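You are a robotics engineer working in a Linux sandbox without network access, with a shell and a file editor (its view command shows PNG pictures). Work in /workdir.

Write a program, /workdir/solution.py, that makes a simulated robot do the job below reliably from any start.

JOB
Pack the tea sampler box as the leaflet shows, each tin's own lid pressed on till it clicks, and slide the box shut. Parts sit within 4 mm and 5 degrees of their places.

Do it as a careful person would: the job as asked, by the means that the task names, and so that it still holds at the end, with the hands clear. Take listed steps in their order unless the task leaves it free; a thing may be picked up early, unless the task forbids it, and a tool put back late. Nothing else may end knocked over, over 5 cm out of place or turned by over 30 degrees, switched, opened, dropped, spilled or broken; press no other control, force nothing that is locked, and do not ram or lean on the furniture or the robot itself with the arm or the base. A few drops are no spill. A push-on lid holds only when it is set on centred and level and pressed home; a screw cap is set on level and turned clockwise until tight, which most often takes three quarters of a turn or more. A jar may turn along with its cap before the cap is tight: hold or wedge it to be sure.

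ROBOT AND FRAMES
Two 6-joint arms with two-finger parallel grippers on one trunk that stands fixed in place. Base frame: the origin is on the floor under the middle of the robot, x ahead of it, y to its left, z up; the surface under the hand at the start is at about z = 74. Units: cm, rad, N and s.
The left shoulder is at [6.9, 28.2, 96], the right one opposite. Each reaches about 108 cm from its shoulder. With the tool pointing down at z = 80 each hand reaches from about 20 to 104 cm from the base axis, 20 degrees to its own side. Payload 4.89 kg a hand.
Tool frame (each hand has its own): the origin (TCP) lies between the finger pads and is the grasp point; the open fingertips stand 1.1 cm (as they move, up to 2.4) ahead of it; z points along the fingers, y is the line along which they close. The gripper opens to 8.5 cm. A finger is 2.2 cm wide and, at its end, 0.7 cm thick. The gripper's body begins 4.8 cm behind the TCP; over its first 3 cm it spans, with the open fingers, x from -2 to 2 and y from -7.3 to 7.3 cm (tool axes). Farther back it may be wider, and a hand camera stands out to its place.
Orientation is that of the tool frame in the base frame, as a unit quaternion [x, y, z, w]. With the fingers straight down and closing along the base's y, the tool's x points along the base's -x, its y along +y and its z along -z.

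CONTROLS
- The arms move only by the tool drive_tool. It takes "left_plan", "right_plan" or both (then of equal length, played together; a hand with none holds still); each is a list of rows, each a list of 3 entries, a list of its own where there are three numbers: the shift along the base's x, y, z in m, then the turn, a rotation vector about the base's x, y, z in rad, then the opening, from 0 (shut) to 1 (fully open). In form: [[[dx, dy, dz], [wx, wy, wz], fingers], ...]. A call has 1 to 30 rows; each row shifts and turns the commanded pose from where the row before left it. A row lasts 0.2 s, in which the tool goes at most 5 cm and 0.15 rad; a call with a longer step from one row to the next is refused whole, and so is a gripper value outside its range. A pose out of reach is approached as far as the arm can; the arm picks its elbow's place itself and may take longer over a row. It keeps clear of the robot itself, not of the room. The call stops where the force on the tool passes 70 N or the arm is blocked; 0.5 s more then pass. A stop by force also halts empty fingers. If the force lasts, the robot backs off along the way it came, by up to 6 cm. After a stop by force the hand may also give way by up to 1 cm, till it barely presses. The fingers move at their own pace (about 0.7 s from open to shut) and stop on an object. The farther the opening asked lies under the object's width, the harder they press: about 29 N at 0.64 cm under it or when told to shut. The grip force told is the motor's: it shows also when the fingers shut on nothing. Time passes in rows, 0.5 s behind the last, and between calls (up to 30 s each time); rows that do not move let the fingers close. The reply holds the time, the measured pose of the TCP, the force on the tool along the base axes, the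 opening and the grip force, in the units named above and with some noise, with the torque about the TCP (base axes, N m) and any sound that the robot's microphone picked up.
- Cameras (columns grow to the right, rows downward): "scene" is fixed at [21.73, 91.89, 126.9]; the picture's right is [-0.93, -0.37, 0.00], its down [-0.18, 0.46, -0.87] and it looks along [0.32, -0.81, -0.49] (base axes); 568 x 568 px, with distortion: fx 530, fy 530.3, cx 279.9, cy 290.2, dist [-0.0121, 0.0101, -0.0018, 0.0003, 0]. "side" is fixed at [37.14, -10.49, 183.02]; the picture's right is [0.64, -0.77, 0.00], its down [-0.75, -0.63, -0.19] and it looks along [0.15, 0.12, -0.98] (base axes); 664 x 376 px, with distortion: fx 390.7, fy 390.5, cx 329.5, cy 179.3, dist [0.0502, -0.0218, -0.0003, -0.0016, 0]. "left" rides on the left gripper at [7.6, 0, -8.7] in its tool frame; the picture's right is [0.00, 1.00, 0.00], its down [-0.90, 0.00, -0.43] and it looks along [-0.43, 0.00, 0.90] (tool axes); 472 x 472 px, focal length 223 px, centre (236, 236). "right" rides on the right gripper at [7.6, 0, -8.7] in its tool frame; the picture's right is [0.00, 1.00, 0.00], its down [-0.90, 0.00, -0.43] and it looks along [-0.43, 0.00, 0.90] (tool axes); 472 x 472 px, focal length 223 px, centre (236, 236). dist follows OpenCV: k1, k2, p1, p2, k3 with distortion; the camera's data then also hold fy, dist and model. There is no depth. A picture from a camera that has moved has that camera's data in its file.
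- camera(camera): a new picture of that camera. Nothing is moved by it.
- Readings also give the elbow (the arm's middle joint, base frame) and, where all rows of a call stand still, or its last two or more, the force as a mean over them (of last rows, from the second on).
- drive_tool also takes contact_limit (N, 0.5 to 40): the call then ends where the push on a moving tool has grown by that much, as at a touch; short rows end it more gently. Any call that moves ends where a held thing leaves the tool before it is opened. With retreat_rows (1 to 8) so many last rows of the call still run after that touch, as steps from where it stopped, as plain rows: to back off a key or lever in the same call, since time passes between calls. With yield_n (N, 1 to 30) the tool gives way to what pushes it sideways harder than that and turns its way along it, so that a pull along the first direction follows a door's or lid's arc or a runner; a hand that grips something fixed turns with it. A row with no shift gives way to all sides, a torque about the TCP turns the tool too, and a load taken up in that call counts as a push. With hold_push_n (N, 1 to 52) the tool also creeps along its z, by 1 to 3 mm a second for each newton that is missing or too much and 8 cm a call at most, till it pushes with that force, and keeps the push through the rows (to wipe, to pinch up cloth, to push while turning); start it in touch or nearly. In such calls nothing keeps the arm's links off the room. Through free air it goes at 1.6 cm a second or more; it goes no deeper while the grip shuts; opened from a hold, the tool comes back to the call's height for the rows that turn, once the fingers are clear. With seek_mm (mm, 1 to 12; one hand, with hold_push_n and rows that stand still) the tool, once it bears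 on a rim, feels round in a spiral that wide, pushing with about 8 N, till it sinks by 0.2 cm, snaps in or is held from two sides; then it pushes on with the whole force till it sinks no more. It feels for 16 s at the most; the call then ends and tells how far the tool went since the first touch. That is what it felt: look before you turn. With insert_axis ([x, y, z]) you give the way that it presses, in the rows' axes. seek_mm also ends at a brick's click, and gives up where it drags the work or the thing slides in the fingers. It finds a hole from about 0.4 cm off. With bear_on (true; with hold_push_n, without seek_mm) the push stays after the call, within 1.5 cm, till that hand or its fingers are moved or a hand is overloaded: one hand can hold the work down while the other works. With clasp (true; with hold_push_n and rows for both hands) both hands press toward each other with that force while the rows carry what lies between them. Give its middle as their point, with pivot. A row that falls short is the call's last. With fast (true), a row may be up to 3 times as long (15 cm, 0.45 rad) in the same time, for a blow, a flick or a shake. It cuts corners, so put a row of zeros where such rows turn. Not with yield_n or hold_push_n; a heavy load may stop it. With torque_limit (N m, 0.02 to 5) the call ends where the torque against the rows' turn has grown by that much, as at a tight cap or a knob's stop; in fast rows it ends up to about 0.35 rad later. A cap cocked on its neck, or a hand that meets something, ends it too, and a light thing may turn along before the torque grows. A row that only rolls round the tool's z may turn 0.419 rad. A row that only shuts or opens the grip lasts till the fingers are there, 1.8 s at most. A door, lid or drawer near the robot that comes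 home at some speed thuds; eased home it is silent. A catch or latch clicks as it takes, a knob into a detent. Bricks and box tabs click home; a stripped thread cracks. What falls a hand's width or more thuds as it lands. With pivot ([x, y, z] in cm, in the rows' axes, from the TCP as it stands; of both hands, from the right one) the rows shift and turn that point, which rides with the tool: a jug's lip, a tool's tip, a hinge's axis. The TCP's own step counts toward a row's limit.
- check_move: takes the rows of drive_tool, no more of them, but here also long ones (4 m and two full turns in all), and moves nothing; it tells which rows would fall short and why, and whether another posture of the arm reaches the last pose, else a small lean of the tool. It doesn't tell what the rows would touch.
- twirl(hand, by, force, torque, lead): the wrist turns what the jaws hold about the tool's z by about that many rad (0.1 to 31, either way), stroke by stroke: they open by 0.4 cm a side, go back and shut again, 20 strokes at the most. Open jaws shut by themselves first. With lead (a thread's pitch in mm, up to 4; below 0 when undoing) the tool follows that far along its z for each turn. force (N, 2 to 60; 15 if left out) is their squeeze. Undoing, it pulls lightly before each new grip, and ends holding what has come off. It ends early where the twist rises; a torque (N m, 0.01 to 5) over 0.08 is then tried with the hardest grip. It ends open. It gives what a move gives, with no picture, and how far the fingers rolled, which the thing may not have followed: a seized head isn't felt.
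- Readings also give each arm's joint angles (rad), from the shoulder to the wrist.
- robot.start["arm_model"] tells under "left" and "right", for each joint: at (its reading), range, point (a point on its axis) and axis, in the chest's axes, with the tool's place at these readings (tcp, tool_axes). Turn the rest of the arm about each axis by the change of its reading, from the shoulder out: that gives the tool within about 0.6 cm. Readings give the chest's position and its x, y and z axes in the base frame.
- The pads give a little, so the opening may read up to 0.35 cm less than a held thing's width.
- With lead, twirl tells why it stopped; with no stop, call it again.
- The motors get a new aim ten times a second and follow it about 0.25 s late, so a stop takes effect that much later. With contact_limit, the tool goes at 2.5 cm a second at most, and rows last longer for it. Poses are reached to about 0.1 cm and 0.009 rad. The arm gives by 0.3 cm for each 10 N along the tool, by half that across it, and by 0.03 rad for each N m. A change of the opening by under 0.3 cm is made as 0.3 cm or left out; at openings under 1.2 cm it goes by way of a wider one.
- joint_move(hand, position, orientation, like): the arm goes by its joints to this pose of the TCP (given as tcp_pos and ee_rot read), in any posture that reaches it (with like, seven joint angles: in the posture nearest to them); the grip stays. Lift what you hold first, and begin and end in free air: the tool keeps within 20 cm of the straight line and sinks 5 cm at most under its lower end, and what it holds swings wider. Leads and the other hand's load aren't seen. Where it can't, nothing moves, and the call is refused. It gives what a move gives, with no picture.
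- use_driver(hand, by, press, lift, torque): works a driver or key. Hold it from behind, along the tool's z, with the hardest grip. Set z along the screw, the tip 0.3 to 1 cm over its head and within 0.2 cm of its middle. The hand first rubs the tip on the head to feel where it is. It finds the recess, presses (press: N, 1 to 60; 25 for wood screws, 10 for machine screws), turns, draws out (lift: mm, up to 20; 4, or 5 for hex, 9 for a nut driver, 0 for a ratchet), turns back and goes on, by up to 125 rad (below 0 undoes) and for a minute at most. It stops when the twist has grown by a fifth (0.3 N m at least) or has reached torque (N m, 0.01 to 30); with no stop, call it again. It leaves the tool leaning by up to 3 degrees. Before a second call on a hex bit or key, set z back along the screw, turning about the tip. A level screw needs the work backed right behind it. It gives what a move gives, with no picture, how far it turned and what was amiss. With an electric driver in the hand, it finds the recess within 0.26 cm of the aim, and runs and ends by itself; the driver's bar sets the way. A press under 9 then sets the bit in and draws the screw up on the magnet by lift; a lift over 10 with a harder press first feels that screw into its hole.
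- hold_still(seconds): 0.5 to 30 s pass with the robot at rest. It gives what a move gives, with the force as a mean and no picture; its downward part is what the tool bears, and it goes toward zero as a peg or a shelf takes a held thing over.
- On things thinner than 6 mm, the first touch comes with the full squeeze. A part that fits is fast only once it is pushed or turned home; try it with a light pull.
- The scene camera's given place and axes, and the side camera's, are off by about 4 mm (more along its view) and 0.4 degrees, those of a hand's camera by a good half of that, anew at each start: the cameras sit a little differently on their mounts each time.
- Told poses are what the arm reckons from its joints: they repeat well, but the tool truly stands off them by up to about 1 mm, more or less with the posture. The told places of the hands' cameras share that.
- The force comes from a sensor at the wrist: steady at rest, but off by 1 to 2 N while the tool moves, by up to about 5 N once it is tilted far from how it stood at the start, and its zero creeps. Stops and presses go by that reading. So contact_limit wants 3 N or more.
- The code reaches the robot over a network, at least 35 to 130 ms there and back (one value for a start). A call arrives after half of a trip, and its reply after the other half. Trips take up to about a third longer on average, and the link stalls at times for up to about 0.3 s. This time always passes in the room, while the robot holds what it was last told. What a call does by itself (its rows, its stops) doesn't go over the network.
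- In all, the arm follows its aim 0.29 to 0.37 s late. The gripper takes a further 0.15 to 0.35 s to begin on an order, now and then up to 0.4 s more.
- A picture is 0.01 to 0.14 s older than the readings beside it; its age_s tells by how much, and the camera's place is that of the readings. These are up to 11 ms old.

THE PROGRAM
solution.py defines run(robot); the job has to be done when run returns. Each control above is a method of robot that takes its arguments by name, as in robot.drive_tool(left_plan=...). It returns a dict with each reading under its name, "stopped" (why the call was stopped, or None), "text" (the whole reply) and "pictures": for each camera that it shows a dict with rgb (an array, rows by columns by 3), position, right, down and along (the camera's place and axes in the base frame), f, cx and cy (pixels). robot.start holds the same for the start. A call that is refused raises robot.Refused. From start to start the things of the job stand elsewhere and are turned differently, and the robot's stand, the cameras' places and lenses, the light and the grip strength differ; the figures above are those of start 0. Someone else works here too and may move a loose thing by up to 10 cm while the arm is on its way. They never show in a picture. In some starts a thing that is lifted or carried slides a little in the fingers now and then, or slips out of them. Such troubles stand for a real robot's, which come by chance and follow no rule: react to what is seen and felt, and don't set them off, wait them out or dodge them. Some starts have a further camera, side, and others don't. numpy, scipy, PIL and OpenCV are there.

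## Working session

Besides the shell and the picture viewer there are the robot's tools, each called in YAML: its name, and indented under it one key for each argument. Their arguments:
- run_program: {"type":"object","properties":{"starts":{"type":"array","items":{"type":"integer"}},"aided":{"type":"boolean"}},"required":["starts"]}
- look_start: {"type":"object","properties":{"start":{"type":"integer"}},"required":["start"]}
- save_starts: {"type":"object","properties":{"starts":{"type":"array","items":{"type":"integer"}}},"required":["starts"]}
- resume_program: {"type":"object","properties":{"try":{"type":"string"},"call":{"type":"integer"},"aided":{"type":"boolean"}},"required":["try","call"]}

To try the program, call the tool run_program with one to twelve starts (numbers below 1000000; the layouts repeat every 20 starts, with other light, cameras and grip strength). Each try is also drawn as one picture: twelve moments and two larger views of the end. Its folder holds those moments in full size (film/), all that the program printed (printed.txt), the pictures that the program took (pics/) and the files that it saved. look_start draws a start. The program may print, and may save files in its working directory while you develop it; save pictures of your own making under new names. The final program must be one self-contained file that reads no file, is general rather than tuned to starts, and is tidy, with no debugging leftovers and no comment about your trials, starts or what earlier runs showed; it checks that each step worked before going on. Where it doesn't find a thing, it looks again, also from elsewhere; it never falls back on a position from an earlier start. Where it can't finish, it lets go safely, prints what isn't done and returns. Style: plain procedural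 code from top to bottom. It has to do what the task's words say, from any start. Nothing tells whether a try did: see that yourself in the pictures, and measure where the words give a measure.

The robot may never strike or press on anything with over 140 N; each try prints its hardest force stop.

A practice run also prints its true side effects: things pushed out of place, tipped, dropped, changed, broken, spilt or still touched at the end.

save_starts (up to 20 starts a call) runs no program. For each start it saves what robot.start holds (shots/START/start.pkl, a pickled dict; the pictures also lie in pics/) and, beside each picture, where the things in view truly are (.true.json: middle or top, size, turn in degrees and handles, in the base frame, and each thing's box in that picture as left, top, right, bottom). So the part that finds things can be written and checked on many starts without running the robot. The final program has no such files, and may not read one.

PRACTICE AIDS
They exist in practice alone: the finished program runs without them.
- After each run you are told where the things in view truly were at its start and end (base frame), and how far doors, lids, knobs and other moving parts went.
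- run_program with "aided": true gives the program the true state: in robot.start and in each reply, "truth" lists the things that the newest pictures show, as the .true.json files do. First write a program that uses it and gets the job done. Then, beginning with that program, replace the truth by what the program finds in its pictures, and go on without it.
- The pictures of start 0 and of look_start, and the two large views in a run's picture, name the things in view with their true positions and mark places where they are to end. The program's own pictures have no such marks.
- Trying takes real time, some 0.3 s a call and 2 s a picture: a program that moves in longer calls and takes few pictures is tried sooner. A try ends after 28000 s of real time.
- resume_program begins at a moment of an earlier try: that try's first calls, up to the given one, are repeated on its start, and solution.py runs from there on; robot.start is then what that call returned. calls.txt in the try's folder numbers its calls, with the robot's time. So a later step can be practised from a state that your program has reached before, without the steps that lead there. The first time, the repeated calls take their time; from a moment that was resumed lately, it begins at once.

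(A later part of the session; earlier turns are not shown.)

run_program:
  starts: [140,141,142,143,144,145,146,147,148,149,150,151]

```text
start 140: the program ran to its end; ended at 1015 s after 647 calls; force stops 0; side effects: none; picture: runs/081_start140/film.png
truly, at the start (base frame, cm): sampler box middle [62.8, 6.7, 77.1], turned -89.0 degrees; long divider middle [57.3, -24.5, 76.4], turned -92.0 degrees; short divider middle [45.3, -23.9, 76.4], turned -92.0 degrees; short divider middle [49.3, -24.1, 76.4], turned -92.0 degrees; short divider middle [53.3, -24.2, 76.4], turned -92.0 degrees; rooibos tin middle [66.4, 31.2, 75.9], turned -167.0 degrees; mint tin middle [58.8, 24.6, 75.9], turned 95.0 degrees; hibiscus tin middle [76.0, 7.2, 75.9], turned 117.0 degrees; blue pea tin middle [73.5, 23.3, 75.9], turned -38.0 degrees; fennel tin middle [58.8, 33.3, 75.9], turned -58.0 degrees; cacao tin middle [81.4, 33.3, 75.9], turned -127.0 degrees; caddy scoop middle [69.8, -12.2, 74.9], turned 135.0 degrees; sliding lid middle [44.1, 8.8, 74.9], turned -90.0 degrees; rooibos lid middle [76.7, 43.8, 74.6], turned 2.0 degrees; mint lid middle [41.2, 31.0, 74.6], turned 12.0 degrees; hibiscus lid middle [46.0, 50.3, 74.6], turned 15.0 degrees
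truly, at the end (base frame, cm): sampler box middle [62.8, 7.1, 77.1], turned -89.0 degrees; long divider middle [62.7, 8.8, 76.4], turned -89.0 degrees; short divider middle [62.8, 0.8, 76.4], turned -179.0 degrees; short divider middle [62.7, 6.7, 76.4], turned -179.0 degrees; short divider middle [62.7, 12.4, 76.4], turned -179.0 degrees; rooibos tin middle [65.4, 15.4, 76.5], turned -125.0 degrees; mint tin middle [65.7, 9.5, 76.5], turned 101.0 degrees; hibiscus tin middle [65.8, 3.7, 76.5], turned 118.0 degrees; blue pea tin middle [59.7, 15.3, 76.5], turned -80.0 degrees; fennel tin middle [59.9, 9.6, 76.5], turned -59.0 degrees; cacao tin middle [60.0, 3.6, 76.5], turned -129.0 degrees; caddy scoop middle [62.9, -2.0, 75.5], turned -89.0 degrees; sliding lid middle [62.8, 7.0, 80.1], turned -89.0 degrees; rooibos lid middle [65.4, 15.4, 78.2], turned 46.0 degrees; mint lid middle [65.7, 9.5, 78.2], turned 13.0 degrees; hibiscus lid middle [65.8, 3.7, 78.2], turned 17.0 degrees
Trying again: the mint tin slipped out of the fingers.
Trying again: the scoop slipped out of the fingers.
The box is packed and shut.

start 141: the program ran to its end; ended at 1291 s after 778 calls; force stops 0; side effects: none; picture: runs/081_start141/film.png
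truly, at the start (base frame, cm): sampler box middle [73.3, -10.3, 77.1], turned -14.0 degrees; long divider middle [66.0, -30.6, 76.4], turned -75.0 degrees; short divider middle [54.4, -33.6, 76.4], turned -75.0 degrees; short divider middle [58.3, -32.6, 76.4], turned -75.0 degrees; short divider middle [62.1, -31.5, 76.4], turned -75.0 degrees; rooibos tin middle [78.6, 4.5, 75.9], turned -28.0 degrees; mint tin middle [71.1, 37.4, 75.9], turned 148.0 degrees; hibiscus tin middle [68.6, 5.1, 75.9], turned 153.0 degrees; blue pea tin middle [93.9, 21.8, 75.9], turned 131.0 degrees; fennel tin middle [61.7, 26.0, 75.9], turned -144.0 degrees; cacao tin middle [83.5, 16.7, 75.9], turned -36.0 degrees; caddy scoop middle [81.0, -29.1, 74.9], turned -94.0 degrees; sliding lid middle [50.3, -8.0, 74.9], turned -85.0 degrees; rooibos lid middle [49.9, 24.6, 74.6], turned 159.0 degrees; mint lid middle [75.9, 23.3, 74.6], turned -90.0 degrees; hibiscus lid middle [46.1, 15.1, 74.6], turned -159.0 degrees
truly, at the end (base frame, cm): sampler box middle [72.9, -10.0, 77.1], turned -73.0 degrees; long divider middle [72.5, -8.3, 76.4], turned -73.0 degrees; short divider middle [74.8, -16.0, 76.4], turned 17.0 degrees; short divider middle [73.1, -10.4, 76.4], turned 16.0 degrees; short divider middle [71.5, -4.9, 76.4], turned 16.0 degrees; rooibos tin middle [73.4, -1.2, 76.5], turned -147.0 degrees; mint tin middle [75.0, -6.9, 76.5], turned 168.0 degrees; hibiscus tin middle [76.7, -12.4, 76.5], turned 79.0 degrees; blue pea tin middle [67.7, -2.9, 76.5], turned -34.0 degrees; fennel tin middle [69.4, -8.5, 76.5], turned -143.0 degrees; cacao tin middle [71.1, -14.1, 76.5], turned 170.0 degrees; caddy scoop middle [75.4, -18.7, 75.5], turned -74.0 degrees; sliding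 lid middle [73.0, -10.1, 80.1], turned -73.0 degrees; rooibos lid middle [73.4, -1.2, 78.2], turned -143.0 degrees; mint lid middle [75.0, -6.9, 78.2], turned -74.0 degrees; hibiscus lid middle [76.7, -12.4, 78.2], turned -142.0 degrees
Trying again: the fennel tin slipped out of the fingers.
Trying again: the fingers missed the blue pea cap.
Trying again: the fennel cap slipped out of the fingers.
Trying again: the sliding lid slipped out of the fingers.
The box is packed and shut.

start 142: the program ran to its end; ended at 823 s after 523 calls; force stops 0; side effects: none; picture: runs/081_start142/film.png
truly, at the start (base frame, cm): sampler box middle [62.1, -3.2, 77.1], turned -91.0 degrees; long divider middle [52.8, -33.6, 76.4], turned -100.0 degrees; short divider middle [41.0, -31.5, 76.4], turned -100.0 degrees; short divider middle [44.9, -32.2, 76.4], turned -100.0 degrees; short divider middle [48.9, -32.8, 76.4], turned -100.0 degrees; rooibos tin middle [63.0, 20.2, 75.9], turned -47.0 degrees; mint tin middle [73.7, 24.8, 75.9], turned 90.0 degrees; hibiscus tin middle [74.4, 4.9, 75.9], turned 38.0 degrees; blue pea tin middle [62.1, 30.2, 75.9], turned -59.0 degrees; fennel tin middle [82.1, 25.1, 75.9], turned -3.0 degrees; cacao tin middle [46.1, 16.7, 75.9], turned 70.0 degrees; caddy scoop middle [63.9, -22.2, 74.9], turned 115.0 degrees; sliding lid middle [46.1, -7.4, 74.9], turned -83.0 degrees; rooibos lid middle [49.4, 28.5, 74.6], turned -80.0 degrees; mint lid middle [38.2, 16.7, 74.6], turned -111.0 degrees; hibiscus lid middle [38.7, 24.7, 74.6], turned 123.0 degrees
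truly, at the end (base frame, cm): sampler box middle [62.1, -2.5, 77.1], turned -91.0 degrees; long divider middle [62.2, -0.8, 76.4], turned -91.0 degrees; short divider middle [61.9, -8.8, 76.4], turned 179.0 degrees; short divider middle [62.1, -3.0, 76.4], turned 179.0 degrees; short divider middle [62.2, 2.8, 76.4], turned 179.0 degrees; rooibos tin middle [65.2, 5.5, 76.5], turned -4.0 degrees; mint tin middle [65.1, 0.0, 76.5], turned 88.0 degrees; hibiscus tin middle [65.0, -6.0, 76.5], turned 38.0 degrees; blue pea tin middle [59.3, 5.9, 76.5], turned -106.0 degrees; fennel tin middle [59.3, -0.2, 76.5], turned -5.0 degrees; cacao tin middle [59.2, -6.0, 76.5], turned 66.0 degrees; caddy scoop middle [62.1, -11.8, 75.5], turned -90.0 degrees; sliding lid middle [62.1, -2.7, 80.1], turned -91.0 degrees; rooibos lid middle [65.2, 5.5, 78.2], turned -37.0 degrees; mint lid middle [65.1, 0.0, 78.2], turned -27.0 degrees; hibiscus lid middle [65.0, -6.0, 78.2], turned 122.0 degrees
The box is packed and shut.

start 143: the program ran to its end; ended at 908 s after 580 calls; force stops 0; side effects: none; picture: runs/081_start143/film.png
truly, at the start (base frame, cm): sampler box middle [55.8, -9.6, 77.1], turned -88.0 degrees; long divider middle [50.2, -41.7, 76.4], turned -106.0 degrees; short divider middle [38.7, -38.3, 76.4], turned -106.0 degrees; short divider middle [42.6, -39.4, 76.4], turned -106.0 degrees; short divider middle [46.4, -40.5, 76.4], turned -106.0 degrees; rooibos tin middle [41.6, 40.3, 75.9], turned 97.0 degrees; mint tin middle [54.5, 27.0, 75.9], turned -78.0 degrees; hibiscus tin middle [61.7, 13.5, 75.9], turned -80.0 degrees; blue pea tin middle [57.1, 41.0, 75.9], turned -57.0 degrees; fennel tin middle [68.3, -4.9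, 75.9], turned -20.0 degrees; cacao tin middle [69.9, 6.9, 75.9], turned -33.0 degrees; caddy scoop middle [67.9, -39.4, 74.9], turned 31.0 degrees; sliding lid middle [38.4, -8.3, 74.9], turned -87.0 degrees; rooibos lid middle [46.0, 29.4, 74.6], turned -136.0 degrees; mint lid middle [36.1, 11.1, 74.6], turned 160.0 degrees; hibiscus lid middle [53.6, 7.5, 74.6], turned 33.0 degrees
truly, at the end (base frame, cm): sampler box middle [55.7, -9.3, 77.1], turned -88.0 degrees; long divider middle [55.7, -7.6, 76.4], turned -88.0 degrees; short divider middle [55.9, -15.6, 76.4], turned 2.0 degrees; short divider middle [55.7, -9.8, 76.4], turned 2.0 degrees; short divider middle [55.5, -4.0, 76.4], turned 2.0 degrees; rooibos tin middle [58.4, -0.8, 76.5], turned 144.0 degrees; mint tin middle [58.6, -6.9, 76.5], turned -78.0 degrees; hibiscus tin middle [58.9, -12.6, 76.5], turned -132.0 degrees; blue pea tin middle [52.7, -1.0, 76.5], turned -102.0 degrees; fennel tin middle [52.8, -7.0, 76.5], turned -24.0 degrees; cacao tin middle [53.0, -12.8, 76.5], turned -30.0 degrees; caddy scoop middle [56.1, -18.6, 75.5], turned -88.0 degrees; sliding lid middle [55.7, -9.5, 80.1], turned -88.0 degrees; rooibos lid middle [58.4, -0.8, 78.2], turned -90.0 degrees; mint lid middle [58.6, -6.9, 78.2], turned 161.0 degrees; hibiscus lid middle [58.9, -12.6, 78.2], turned 126.0 degrees
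Trying again: the hibiscus tin slipped out of the fingers.
The box is packed and shut.

start 144: the program ran to its end; ended at 872 s after 543 calls; force stops 0; side effects: none; picture: runs/081_start144/film.png
truly, at the start (base frame, cm): sampler box middle [63.6, -4.2, 77.1], turned 84.0 degrees; long divider middle [52.4, -38.8, 76.4], turned -117.0 degrees; short divider middle [41.8, -33.2, 76.4], turned -117.0 degrees; short divider middle [45.3, -35.0, 76.4], turned -117.0 degrees; short divider middle [48.9, -36.9, 76.4], turned -117.0 degrees; rooibos tin middle [63.3, 28.2, 75.9], turned 61.0 degrees; mint tin middle [67.2, 12.7, 75.9], turned 20.0 degrees; hibiscus tin middle [75.9, -10.6, 75.9], turned 0.0 degrees; blue pea tin middle [51.5, 8.0, 75.9], turned -118.0 degrees; fennel tin middle [80.3, 32.9, 75.9], turned 105.0 degrees; cacao tin middle [55.6, 36.3, 75.9], turned 132.0 degrees; caddy scoop middle [66.8, -25.0, 74.9], turned -166.0 degrees; sliding lid middle [44.5, -11.5, 74.9], turned -102.0 degrees; rooibos lid middle [50.4, 25.7, 74.6], turned -92.0 degrees; mint lid middle [43.7, 12.3, 74.6], turned -97.0 degrees; hibiscus lid middle [40.7, 19.5, 74.6], turned 4.0 degrees
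truly, at the end (base frame, cm): sampler box middle [63.5, -4.6, 77.1], turned 83.0 degrees; long divider middle [63.3, -6.3, 76.4], turned 83.0 degrees; short divider middle [64.2, 1.6, 76.4], turned 173.0 degrees; short divider middle [63.6, -4.1, 76.4], turned 173.0 degrees; short divider middle [62.9, -9.9, 76.4], turned 173.0 degrees; rooibos tin middle [59.6, -12.5, 76.5], turned 97.0 degrees; mint tin middle [60.4, -6.7, 76.5], turned 104.0 degrees; hibiscus tin middle [61.1, -0.9, 76.5], turned -7.0 degrees; blue pea tin middle [65.5, -13.2, 76.5], turned -167.0 degrees; fennel tin middle [66.2, -7.4, 76.5], turned 97.0 degrees; cacao tin middle [66.8, -1.5, 76.5], turned 127.0 degrees; caddy scoop middle [64.6, 4.5, 75.5], turned 83.0 degrees; sliding lid middle [63.5, -4.4, 80.1], turned 83.0 degrees; rooibos lid middle [59.6, -12.5, 78.2], turned -57.0 degrees; mint lid middle [60.4, -6.7, 78.2], turned -13.0 degrees; hibiscus lid middle [61.1, -0.9, 78.2], turned -3.0 degrees
The box is packed and shut.

start 145: the program ran to its end; ended at 811 s after 519 calls; force stops 0; side effects: none; picture: runs/081_start145/film.png
truly, at the start (base frame, cm): sampler box middle [65.7, -8.0, 77.1], turned -89.0 degrees; long divider middle [57.4, -32.4, 76.4], turned -99.0 degrees; short divider middle [45.5, -30.4, 76.4], turned -99.0 degrees; short divider middle [49.5, -31.0, 76.4], turned -99.0 degrees; short divider middle [53.4, -31.7, 76.4], turned -99.0 degrees; rooibos tin middle [62.1, 23.5, 75.9], turned 134.0 degrees; mint tin middle [70.3, 39.2, 75.9], turned 7.0 degrees; hibiscus tin middle [63.7, 10.7, 75.9], turned -4.0 degrees; blue pea tin middle [51.5, 26.1, 75.9], turned -130.0 degrees; fennel tin middle [49.5, 17.3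, 75.9], turned 47.0 degrees; cacao tin middle [92.9, 20.5, 75.9], turned -25.0 degrees; caddy scoop middle [78.3, -27.2, 74.9], turned -10.0 degrees; sliding lid middle [49.5, -8.8, 74.9], turned -81.0 degrees; rooibos lid middle [72.0, 26.4, 74.6], turned -153.0 degrees; mint lid middle [49.6, 8.7, 74.6], turned -28.0 degrees; hibiscus lid middle [59.0, 43.9, 74.6], turned 150.0 degrees
truly, at the end (base frame, cm): sampler box middle [65.8, -7.5, 77.1], turned -89.0 degrees; long divider middle [65.7, -5.8, 76.4], turned -89.0 degrees; short divider middle [65.9, -13.7, 76.4], turned -178.0 degrees; short divider middle [65.7, -7.9, 76.4], turned -178.0 degrees; short divider middle [65.6, -2.1, 76.4], turned -178.0 degrees; rooibos tin middle [68.5, 0.9, 76.5], turned 179.0 degrees; mint tin middle [68.6, -4.9, 76.5], turned 9.0 degrees; hibiscus tin middle [68.8, -10.8, 76.5], turned -5.0 degrees; blue pea tin middle [62.7, 0.8, 76.5], turned -174.0 degrees; fennel tin middle [62.9, -5.2, 76.5], turned 47.0 degrees; cacao tin middle [63.0, -10.9, 76.5], turned 22.0 degrees; caddy scoop middle [66.0, -16.7, 75.5], turned -88.0 degrees; sliding lid middle [65.7, -7.6, 80.1], turned -89.0 degrees; rooibos lid middle [68.5, 0.9, 78.2], turned -110.0 degrees; mint lid middle [68.6, -4.9, 78.2], turned -26.0 degrees; hibiscus lid middle [68.8, -10.8, 78.2], turned 153.0 degrees
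The box is packed and shut.

start 146: the program ran to its end; ended at 1263 s after 764 calls; force stops 0; side effects: none; picture: runs/081_start146/film.png
truly, at the start (base frame, cm): sampler box middle [77.2, 4.8, 77.1], turned -91.0 degrees; long divider middle [65.8, -26.3, 76.4], turned -89.0 degrees; short divider middle [53.8, -26.4, 76.4], turned -89.0 degrees; short divider middle [57.8, -26.3, 76.4], turned -89.0 degrees; short divider middle [61.8, -26.3, 76.4], turned -89.0 degrees; rooibos tin middle [93.3, 48.7, 75.9], turned -110.0 degrees; mint tin middle [76.4, 32.8, 75.9], turned -173.0 degrees; hibiscus tin middle [49.4, 26.9, 75.9], turned -83.0 degrees; blue pea tin middle [67.7, 54.6, 75.9], turned 50.0 degrees; fennel tin middle [83.7, 38.1, 75.9], turned 20.0 degrees; cacao tin middle [60.8, 27.9, 75.9], turned 170.0 degrees; caddy scoop middle [77.0, -17.7, 74.9], turned -19.0 degrees; sliding lid middle [55.3, 0.7, 74.9], turned 80.0 degrees; rooibos lid middle [51.4, 35.3, 74.6], turned -106.0 degrees; mint lid middle [66.9, 41.9, 74.6], turned -151.0 degrees; hibiscus lid middle [58.5, 49.2, 74.6], turned 99.0 degrees
truly, at the end (base frame, cm): sampler box middle [77.3, 5.1, 77.1], turned -91.0 degrees; long divider middle [77.3, 6.8, 76.4], turned -91.0 degrees; short divider middle [77.1, -1.2, 76.4], turned 178.0 degrees; short divider middle [77.3, 4.6, 76.4], turned 179.0 degrees; short divider middle [77.4, 10.3, 76.4], turned 179.0 degrees; rooibos tin middle [80.4, 13.2, 76.5], turned -68.0 degrees; mint tin middle [80.2, 7.5, 76.5], turned -174.0 degrees; hibiscus tin middle [80.1, 1.6, 76.5], turned -83.0 degrees; blue pea tin middle [74.6, 13.5, 76.5], turned 3.0 degrees; fennel tin middle [74.5, 7.6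, 76.5], turned 20.0 degrees; cacao tin middle [74.4, 1.7, 76.5], turned 169.0 degrees; caddy scoop middle [77.2, -4.2, 75.5], turned -91.0 degrees; sliding lid middle [77.3, 4.9, 80.1], turned -91.0 degrees; rooibos lid middle [80.4, 13.2, 78.2], turned -64.0 degrees; mint lid middle [80.2, 7.5, 78.2], turned -154.0 degrees; hibiscus lid middle [80.1, 1.6, 78.2], turned 99.0 degrees
Trying again: the third short divider slipped out of the fingers.
Trying again: the mint tin slipped out of the fingers.
Trying again: the cacao cap slipped out of the fingers.
Trying again: the scoop slipped out of the fingers.
The box is packed and shut.

start 147: the program ran to its end; ended at 941 s after 618 calls; force stops 0; side effects: none; picture: runs/081_start147/film.png
truly, at the start (base frame, cm): sampler box middle [57.0, 0.1, 77.1], turned -73.0 degrees; long divider middle [43.4, -23.1, 76.4], turned -88.0 degrees; short divider middle [31.4, -23.4, 76.4], turned -88.0 degrees; short divider middle [35.4, -23.3, 76.4], turned -88.0 degrees; short divider middle [39.4, -23.2, 76.4], turned -88.0 degrees; rooibos tin middle [57.2, 23.8, 75.9], turned 67.0 degrees; mint tin middle [70.5, 19.7, 75.9], turned -165.0 degrees; hibiscus tin middle [33.4, 22.8, 75.9], turned 88.0 degrees; blue pea tin middle [49.2, 33.3, 75.9], turned -150.0 degrees; fennel tin middle [45.1, 22.2, 75.9], turned 9.0 degrees; cacao tin middle [64.1, 33.8, 75.9], turned 12.0 degrees; caddy scoop middle [61.0, -20.9, 74.9], turned -123.0 degrees; sliding lid middle [35.7, 5.3, 74.9], turned -104.0 degrees; rooibos lid middle [45.5, 45.9, 74.6], turned -100.0 degrees; mint lid middle [29.6, 37.4, 74.6], turned -15.0 degrees; hibiscus lid middle [33.4, 29.4, 74.6], turned -96.0 degrees
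truly, at the end (base frame, cm): sampler box middle [56.6, 0.5, 77.1], turned -78.0 degrees; long divider middle [56.1, 2.1, 76.4], turned -78.0 degrees; short divider middle [57.9, -5.6, 76.4], turned -168.0 degrees; short divider middle [56.6, -0.1, 76.4], turned -168.0 degrees; short divider middle [55.4, 5.6, 76.4], turned -168.0 degrees; rooibos tin middle [57.7, 9.0, 76.5], turned 120.0 degrees; mint tin middle [59.0, 3.4, 76.5], turned -158.0 degrees; hibiscus tin middle [60.2, -2.3, 76.5], turned 100.0 degrees; blue pea tin middle [52.0, 7.8, 76.5], turned 177.0 degrees; fennel tin middle [53.3, 2.2, 76.5], turned 22.0 degrees; cacao tin middle [54.5, -3.6, 76.5], turned 22.0 degrees; caddy scoop middle [58.7, -8.7, 75.5], turned -77.0 degrees; sliding lid middle [56.6, 0.3, 80.1], turned -78.0 degrees; rooibos lid middle [57.7, 9.0, 78.2], turned -45.0 degrees; mint lid middle [59.0, 3.4, 78.2], turned -5.0 degrees; hibiscus lid middle [60.2, -2.3, 78.2], turned -85.0 degrees
Trying again: the blue pea cap slipped out of the fingers.
The box is packed and shut.

start 148: the program ran to its end; ended at 946 s after 582 calls; force stops 0; side effects: none; picture: runs/081_start148/film.png
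truly, at the start (base frame, cm): sampler box middle [61.9, -10.9, 77.1], turned 72.0 degrees; long divider middle [47.9, -32.1, 76.4], turned -95.0 degrees; short divider middle [35.9, -31.1, 76.4], turned -95.0 degrees; short divider middle [39.9, -31.4, 76.4], turned -95.0 degrees; short divider middle [43.9, -31.7, 76.4], turned -95.0 degrees; rooibos tin middle [34.1, 24.5, 75.9], turned -138.0 degrees; mint tin middle [77.3, 27.0, 75.9], turned 78.0 degrees; hibiscus tin middle [67.6, 21.8, 75.9], turned 34.0 degrees; blue pea tin middle [64.5, 8.4, 75.9], turned 160.0 degrees; fennel tin middle [58.1, 16.0, 75.9], turned -87.0 degrees; cacao tin middle [49.0, 38.3, 75.9], turned -65.0 degrees; caddy scoop middle [60.2, -28.0, 74.9], turned 85.0 degrees; sliding lid middle [40.9, -5.3, 74.9], turned -85.0 degrees; rooibos lid middle [69.4, 33.3, 74.6], turned -94.0 degrees; mint lid middle [58.6, 33.1, 74.6], turned -87.0 degrees; hibiscus lid middle [39.1, 40.1, 74.6], turned -133.0 degrees
truly, at the end (base frame, cm): sampler box middle [61.9, -11.2, 77.1], turned 72.0 degrees; long divider middle [61.3, -12.8, 76.4], turned 72.0 degrees; short divider middle [63.8, -5.2, 76.4], turned 162.0 degrees; short divider middle [62.0, -10.7, 76.4], turned 162.0 degrees; short divider middle [60.2, -16.2, 76.4], turned 162.0 degrees; rooibos tin middle [56.6, -18.1, 76.5], turned -94.0 degrees; mint tin middle [58.4, -12.7, 76.5], turned 62.0 degrees; hibiscus tin middle [60.2, -7.0, 76.5], turned 15.0 degrees; blue pea tin middle [61.9, -20.0, 76.5], turned 98.0 degrees; fennel tin middle [63.9, -14.6, 76.5], turned -103.0 degrees; cacao tin middle [65.7, -8.9, 76.5], turned -82.0 degrees; caddy scoop middle [64.8, -2.4, 75.5], turned 71.0 degrees; sliding lid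 middle [61.8, -11.0, 80.1], turned 72.0 degrees; rooibos lid middle [56.6, -18.1, 78.2], turned -72.0 degrees; mint lid middle [58.4, -12.7, 78.2], turned -105.0 degrees; hibiscus lid middle [60.2, -7.0, 78.2], turned -151.0 degrees
Trying again: the fingers missed the rooibos tin.
The box is packed and shut.

start 149: the program ran to its end; ended at 1078 s after 658 calls; force stops 0; side effects: none; picture: runs/081_start149/film.png
truly, at the start (base frame, cm): sampler box middle [73.2, 6.8, 77.1], turned -94.0 degrees; long divider middle [61.3, -21.7, 76.4], turned -55.0 degrees; short divider middle [51.5, -28.5, 76.4], turned -55.0 degrees; short divider middle [54.8, -26.2, 76.4], turned -55.0 degrees; short divider middle [58.0, -23.9, 76.4], turned -55.0 degrees; rooibos tin middle [56.8, 54.7, 75.9], turned 166.0 degrees; mint tin middle [70.2, 41.5, 75.9], turned 99.0 degrees; hibiscus tin middle [87.8, 38.8, 75.9], turned -84.0 degrees; blue pea tin middle [53.2, 41.8, 75.9], turned 38.0 degrees; fennel tin middle [90.5, 28.5, 75.9], turned -176.0 degrees; cacao tin middle [62.8, 24.6, 75.9], turned 91.0 degrees; caddy scoop middle [77.0, -13.7, 74.9], turned -141.0 degrees; sliding lid middle [55.4, 4.5, 74.9], turned -100.0 degrees; rooibos lid middle [68.2, 50.1, 74.6], turned 2.0 degrees; mint lid middle [53.8, 25.6, 74.6], turned 85.0 degrees; hibiscus lid middle [52.6, 33.5, 74.6], turned -88.0 degrees
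truly, at the end (base frame, cm): sampler box middle [73.3, 7.1, 77.1], turned -93.0 degrees; long divider middle [73.3, 8.8, 76.4], turned -93.0 degrees; short divider middle [72.9, 0.8, 76.4], turned -3.0 degrees; short divider middle [73.3, 6.6, 76.4], turned -3.0 degrees; short divider middle [73.5, 12.4, 76.4], turned -3.0 degrees; rooibos tin middle [76.6, 15.1, 76.5], turned -152.0 degrees; mint tin middle [76.3, 9.3, 76.5], turned 101.0 degrees; hibiscus tin middle [76.0, 3.4, 76.5], turned -85.0 degrees; blue pea tin middle [70.9, 15.4, 76.5], turned -7.0 degrees; fennel tin middle [70.5, 9.8, 76.5], turned -177.0 degrees; cacao tin middle [70.3, 3.8, 76.5], turned 89.0 degrees; caddy scoop middle [72.7, -2.1, 75.5], turned -94.0 degrees; sliding lid middle [73.3, 6.9, 80.1], turned -93.0 degrees; rooibos lid middle [76.6, 15.1, 78.2], turned 42.0 degrees; mint lid middle [76.3, 9.3, 78.2], turned 172.0 degrees; hibiscus lid middle [76.0, 3.4, 78.2], turned -109.0 degrees
Trying again: the mint tin slipped out of the fingers.
Trying again: the fingers missed the hibiscus cap.
The box is packed and shut.

start 150: the program ran to its end; ended at 903 s after 585 calls; force stops 0; side effects: none; picture: runs/081_start150/film.png
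truly, at the start (base frame, cm): sampler box middle [61.7, 3.1, 77.1], turned 88.0 degrees; long divider middle [60.6, -21.4, 76.4], turned -106.0 degrees; short divider middle [49.1, -18.0, 76.4], turned -106.0 degrees; short divider middle [52.9, -19.1, 76.4], turned -106.0 degrees; short divider middle [56.8, -20.2, 76.4], turned -106.0 degrees; rooibos tin middle [64.1, 41.8, 75.9], turned 73.0 degrees; mint tin middle [75.2, 27.0, 75.9], turned 165.0 degrees; hibiscus tin middle [76.4, 35.0, 75.9], turned -151.0 degrees; blue pea tin middle [76.0, 8.1, 75.9], turned -87.0 degrees; fennel tin middle [59.6, 51.8, 75.9], turned 138.0 degrees; cacao tin middle [72.3, 43.2, 75.9], turned -110.0 degrees; caddy scoop middle [44.4, -33.4, 74.9], turned -52.0 degrees; sliding lid middle [45.4, 4.0, 74.9], turned -90.0 degrees; rooibos lid middle [58.5, 21.7, 74.6], turned 53.0 degrees; mint lid middle [46.2, 22.6, 74.6], turned 93.0 degrees; hibiscus lid middle [52.5, 30.5, 74.6], turned 166.0 degrees
truly, at the end (base frame, cm): sampler box middle [61.7, 2.8, 77.1], turned 88.0 degrees; long divider middle [61.7, 1.0, 76.4], turned 88.0 degrees; short divider middle [61.9, 9.1, 76.4], turned 178.0 degrees; short divider middle [61.7, 3.3, 76.4], turned 178.0 degrees; short divider middle [61.5, -2.5, 76.4], turned 178.0 degrees; rooibos tin middle [58.4, -5.4, 76.5], turned 113.0 degrees; mint tin middle [58.8, 0.5, 76.5], turned 163.0 degrees; hibiscus tin middle [59.0, 6.2, 76.5], turned -155.0 degrees; blue pea tin middle [64.3, -5.7, 76.5], turned -132.0 degrees; fennel tin middle [64.5, 0.2, 76.5], turned 135.0 degrees; cacao tin middle [64.8, 6.0, 76.5], turned -118.0 degrees; caddy scoop middle [62.1, 12.1, 75.5], turned 89.0 degrees; sliding lid middle [61.7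, 3.0, 80.1], turned 88.0 degrees; rooibos lid middle [58.4, -5.4, 78.2], turned -176.0 degrees; mint lid middle [58.8, 0.5, 78.2], turned 91.0 degrees; hibiscus lid middle [59.0, 6.2, 78.2], turned 163.0 degrees
Trying again: the fennel tin slipped out of the fingers.
The box is packed and shut.

start 151: the program ran to its end; ended at 1056 s after 686 calls; force stops 0; side effects: none; picture: runs/081_start151/film.png
truly, at the start (base frame, cm): sampler box middle [61.8, -6.8, 77.1], turned -88.0 degrees; long divider middle [54.4, -36.4, 76.4], turned -64.0 degrees; short divider middle [43.6, -41.6, 76.4], turned -64.0 degrees; short divider middle [47.2, -39.8, 76.4], turned -64.0 degrees; short divider middle [50.8, -38.1, 76.4], turned -64.0 degrees; rooibos tin middle [73.0, 6.2, 75.9], turned -162.0 degrees; mint tin middle [63.3, 9.9, 75.9], turned -34.0 degrees; hibiscus tin middle [77.7, 29.4, 75.9], turned -57.0 degrees; blue pea tin middle [58.8, 25.1, 75.9], turned -143.0 degrees; fennel tin middle [82.3, 17.2, 75.9], turned 146.0 degrees; cacao tin middle [67.2, 38.8, 75.9], turned 144.0 degrees; caddy scoop middle [65.9, -26.6, 74.9], turned 100.0 degrees; sliding lid middle [43.4, -14.5, 74.9], turned -88.0 degrees; rooibos lid middle [54.2, 34.0, 74.6], turned 136.0 degrees; mint lid middle [41.5, 37.5, 74.6], turned 149.0 degrees; hibiscus lid middle [37.8, 11.7, 74.6], turned -124.0 degrees
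truly, at the end (base frame, cm): sampler box middle [61.8, -6.5, 77.1], turned -88.0 degrees; long divider middle [61.8, -4.8, 76.4], turned -88.0 degrees; short divider middle [62.1, -12.8, 76.4], turned 2.0 degrees; short divider middle [61.8, -7.0, 76.4], turned 2.0 degrees; short divider middle [61.6, -1.2, 76.4], turned 2.0 degrees; rooibos tin middle [64.4, 1.7, 76.5], turned -118.0 degrees; mint tin middle [64.6, -3.8, 76.5], turned 60.0 degrees; hibiscus tin middle [64.8, -9.9, 76.5], turned -78.0 degrees; blue pea tin middle [58.8, 1.7, 76.5], turned 176.0 degrees; fennel tin middle [58.8, -4.3, 76.5], turned 149.0 degrees; cacao tin middle [59.1, -10.1, 76.5], turned 120.0 degrees; caddy scoop middle [62.3, -15.8, 75.5], turned -87.0 degrees; sliding lid middle [61.8, -6.6, 80.1], turned -88.0 degrees; rooibos lid middle [64.4, 1.7, 78.2], turned 179.0 degrees; mint lid middle [64.6, -3.8, 78.2], turned 153.0 degrees; hibiscus lid middle [64.8, -9.9, 78.2], turned -127.0 degrees
Trying again: the hibiscus tin slipped out of the fingers.
Trying again: the cacao tin slipped out of the fingers.
Trying again: the scoop slipped out of the fingers.
The box is packed and shut.
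```

```bash
cd /workdir; cat dev/chk.py; cat dev/ends.py; ls runs/081_start140 | head -20
```

```text
# rows: start, box x y yaw, long x y, 3 shorts, 6 tins (roo mint hib blue fen cac), scoop x y yaw, lid x y
import sys,numpy as np
G=[(-1.7,0),(6.3,0),(.5,0),(-5.3,0),(-8.2,2.9),(-2.4,2.9),(3.4,2.9),(-8.2,-2.9),(-2.4,-2.9),(3.4,-2.9),(9.2,0),(.2,0)]
N='long s3 s2 s1 roo mint hib blue fen cac scoop lid'.split()
for l in sys.stdin:
    v=list(map(float,l.split()))
    if not v: continue
    s,bx,by,yaw=v[:4]; sy=v[26]; p=np.array(v[4:26]+v[27:]).reshape(-1,2)
    z=((p[:,0]-bx)+1j*(p[:,1]-by))*np.exp(-1j*np.radians(yaw)); d=np.abs(z-np.array(G)@[1,1j])
    print(int(s),'worst',N[d.argmax()],round(d.max(),2),'scoop yaw',sy-yaw)
import sys,glob,cv2,numpy as np
ims=[]
for d in sorted(glob.glob('runs/%s_*'%sys.argv[1])):
    f=sorted(glob.glob(d+'/pics/*.png'),key=lambda s:int(s.split('/')[-1].split('_')[0]))[-1]
    im=cv2.imread(f)[40:360,76:396].copy(); cv2.putText(im,d.split('start')[1],(4,18),0,.6,(0,255,255),2); ims.append(im)
while len(ims)%4: ims.append(ims[0]*0)
cv2.imwrite('v/a.png',np.vstack([np.hstack(ims[i:i+4]) for i in range(0,len(ims),4)]))
calls.txt
film
film.png
pics
printed.txt
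solution.py
```

```bash
cd /workdir; python3 dev/chk.py <<'E'
140 62.8 7.1 -89 62.7 8.8 62.8 0.8 62.7 6.7 62.7 12.4 65.4 15.4 65.7 9.5 65.8 3.7 59.7 15.3 59.9 9.6 60.0 3.6 62.9 -2.0 -89 62.8 7.0
141 72.9 -10.0 -73 72.5 -8.3 74.8 -16.0 73.1 -10.4 71.5 -4.9 73.4 -1.2 75.0 -6.9 76.7 -12.4 67.7 -2.9 69.4 -8.5 71.1 -14.1 75.4 -18.7 -74 73.0 -10.1
142 62.1 -2.5 -91 62.2 -0.8 61.9 -8.8 62.1 -3.0 62.2 2.8 65.2 5.5 65.1 0.0 65.0 -6.0 59.3 5.9 59.3 -0.2 59.2 -6.0 62.1 -11.8 -90 62.1 -2.7
143 55.7 -9.3 -88 55.7 -7.6 55.9 -15.6 55.7 -9.8 55.5 -4.0 58.4 -0.8 58.6 -6.9 58.9 -12.6 52.7 -1.0 52.8 -7.0 53.0 -12.8 56.1 -18.6 -88 55.7 -9.5
144 63.5 -4.6 83 63.3 -6.3 64.2 1.6 63.6 -4.1 62.9 -9.9 59.6 -12.5 60.4 -6.7 61.1 -0.9 65.5 -13.2 66.2 -7.4 66.8 -1.5 64.6 4.5 83 63.5 -4.4
145 65.8 -7.5 -89 65.7 -5.8 65.9 -13.7 65.7 -7.9 65.6 -2.1 68.5 0.9 68.6 -4.9 68.8 -10.8 62.7 0.8 62.9 -5.2 63.0 -10.9 66.0 -16.7 -88 65.7 -7.6
146 77.3 5.1 -91 77.3 6.8 77.1 -1.2 77.3 4.6 77.4 10.3 80.4 13.2 80.2 7.5 80.1 1.6 74.6 13.5 74.5 7.6 74.4 1.7 77.2 -4.2 -91 77.3 4.9
147 56.6 0.5 -78 56.1 2.1 57.9 -5.6 56.6 -0.1 55.4 5.6 57.7 9.0 59.0 3.4 60.2 -2.3 52.0 7.8 53.3 2.2 54.5 -3.6 58.7 -8.7 -77 56.6 0.3
148 61.9 -11.2 72 61.3 -12.8 63.8 -5.2 62.0 -10.7 60.2 -16.2 56.6 -18.1 58.4 -12.7 60.2 -7.0 61.9 -20.0 63.9 -14.6 65.7 -8.9 64.8 -2.4 71 61.8 -11.0
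149 73.3 7.1 -93 73.3 8.8 72.9 0.8 73.3 6.6 73.5 12.4 76.6 15.1 76.3 9.3 76.0 3.4 70.9 15.4 70.5 9.8 70.3 3.8 72.7 -2.1 -94 73.3 6.9
150 61.7 2.8 88 61.7 1.0 61.9 9.1 61.7 3.3 61.5 -2.5 58.4 -5.4 58.8 0.5 59.0 6.2 64.3 -5.7 64.5 0.2 64.8 6.0 62.1 12.1 89 61.7 3.0
151 61.8 -6.5 -88 61.8 -4.8 62.1 -12.8 61.8 -7.0 61.6 -1.2 64.4 1.7 64.6 -3.8 64.8 -9.9 58.8 1.7 58.8 -4.3 59.1 -10.1 62.3 -15.8 -87 61.8 -6.6
E
python3 dev/ends.py 081
```

```text
140 worst roo 0.16 scoop yaw 0.0
141 worst scoop 0.21 scoop yaw -1.0
142 worst scoop 0.19 scoop yaw 1.0
143 worst blue 0.28 scoop yaw 0.0
144 worst blue 0.16 scoop yaw 0.0
145 worst blue 0.16 scoop yaw 1.0
146 worst blue 0.16 scoop yaw 0.0
147 worst scoop 0.27 scoop yaw 1.0
148 worst blue 0.25 scoop yaw -1.0
149 worst fen 0.15 scoop yaw -1.0
150 worst blue 0.2 scoop yaw 1.0
151 worst blue 0.21 scoop yaw 1.0
```

View /workdir/v/a.png

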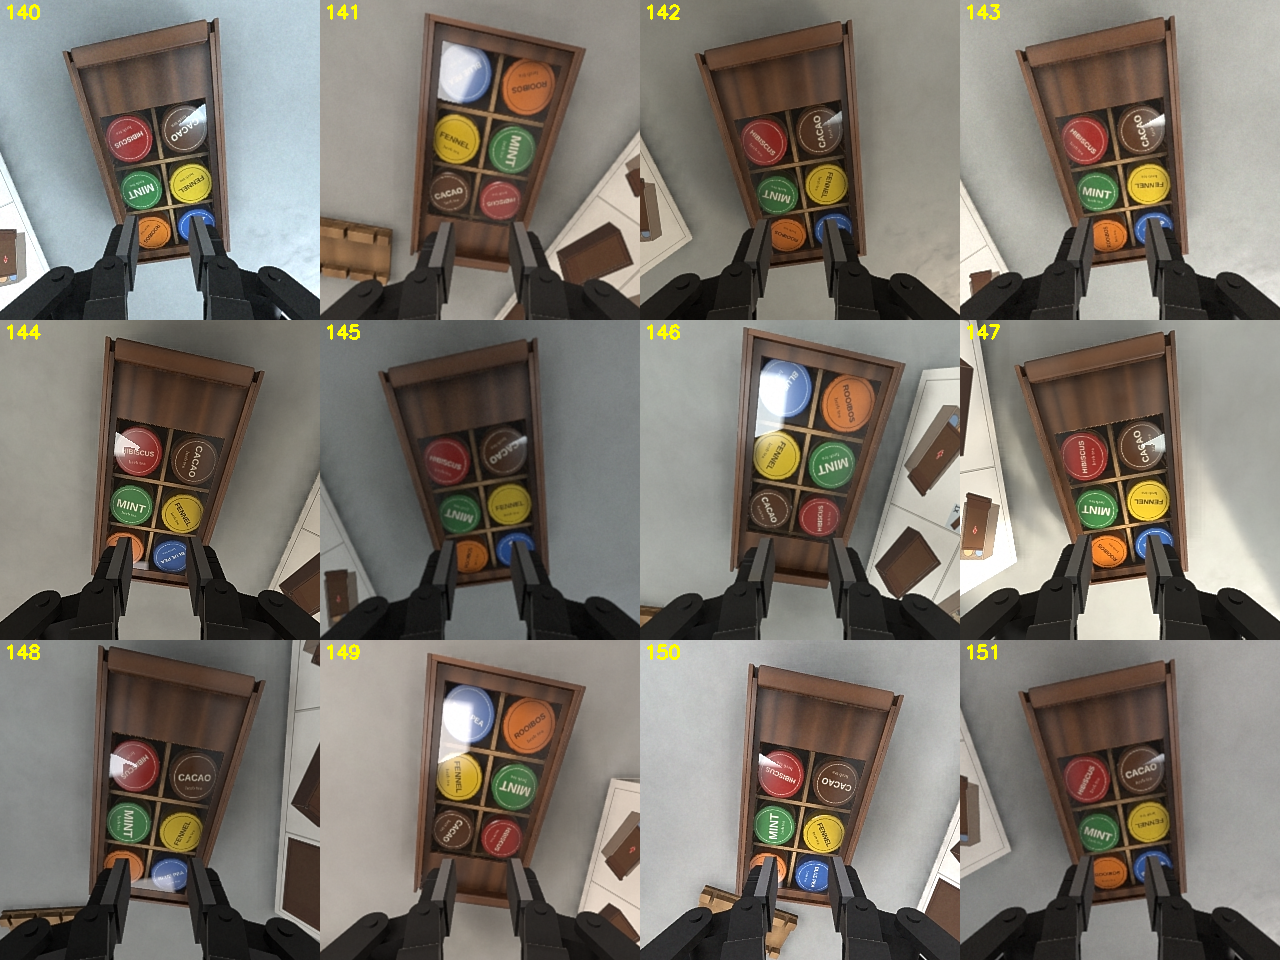

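```bash
cd /workdir; head -5 runs/081_start140/calls.txt | cut -c1-250; for d in runs/081_*; do echo $d $(grep -ci "snap\|click" $d/calls.txt) $(grep -ci "thud" $d/calls.txt); done; cmp solution.py solution_clean_v4.py
```

```text
1 2.9 s drive_tool
2 5.0 s drive_tool
3 5.9 s drive_tool
4 5.9 s camera
5 7.7 s drive_tool
runs/081_start140 0 0
runs/081_start141 0 0
runs/081_start142 0 0
runs/081_start143 0 0
runs/081_start144 0 0
runs/081_start145 0 0
runs/081_start146 0 0
runs/081_start147 0 0
runs/081_start148 0 0
runs/081_start149 0 0
runs/081_start150 0 0
runs/081_start151 0 0
```

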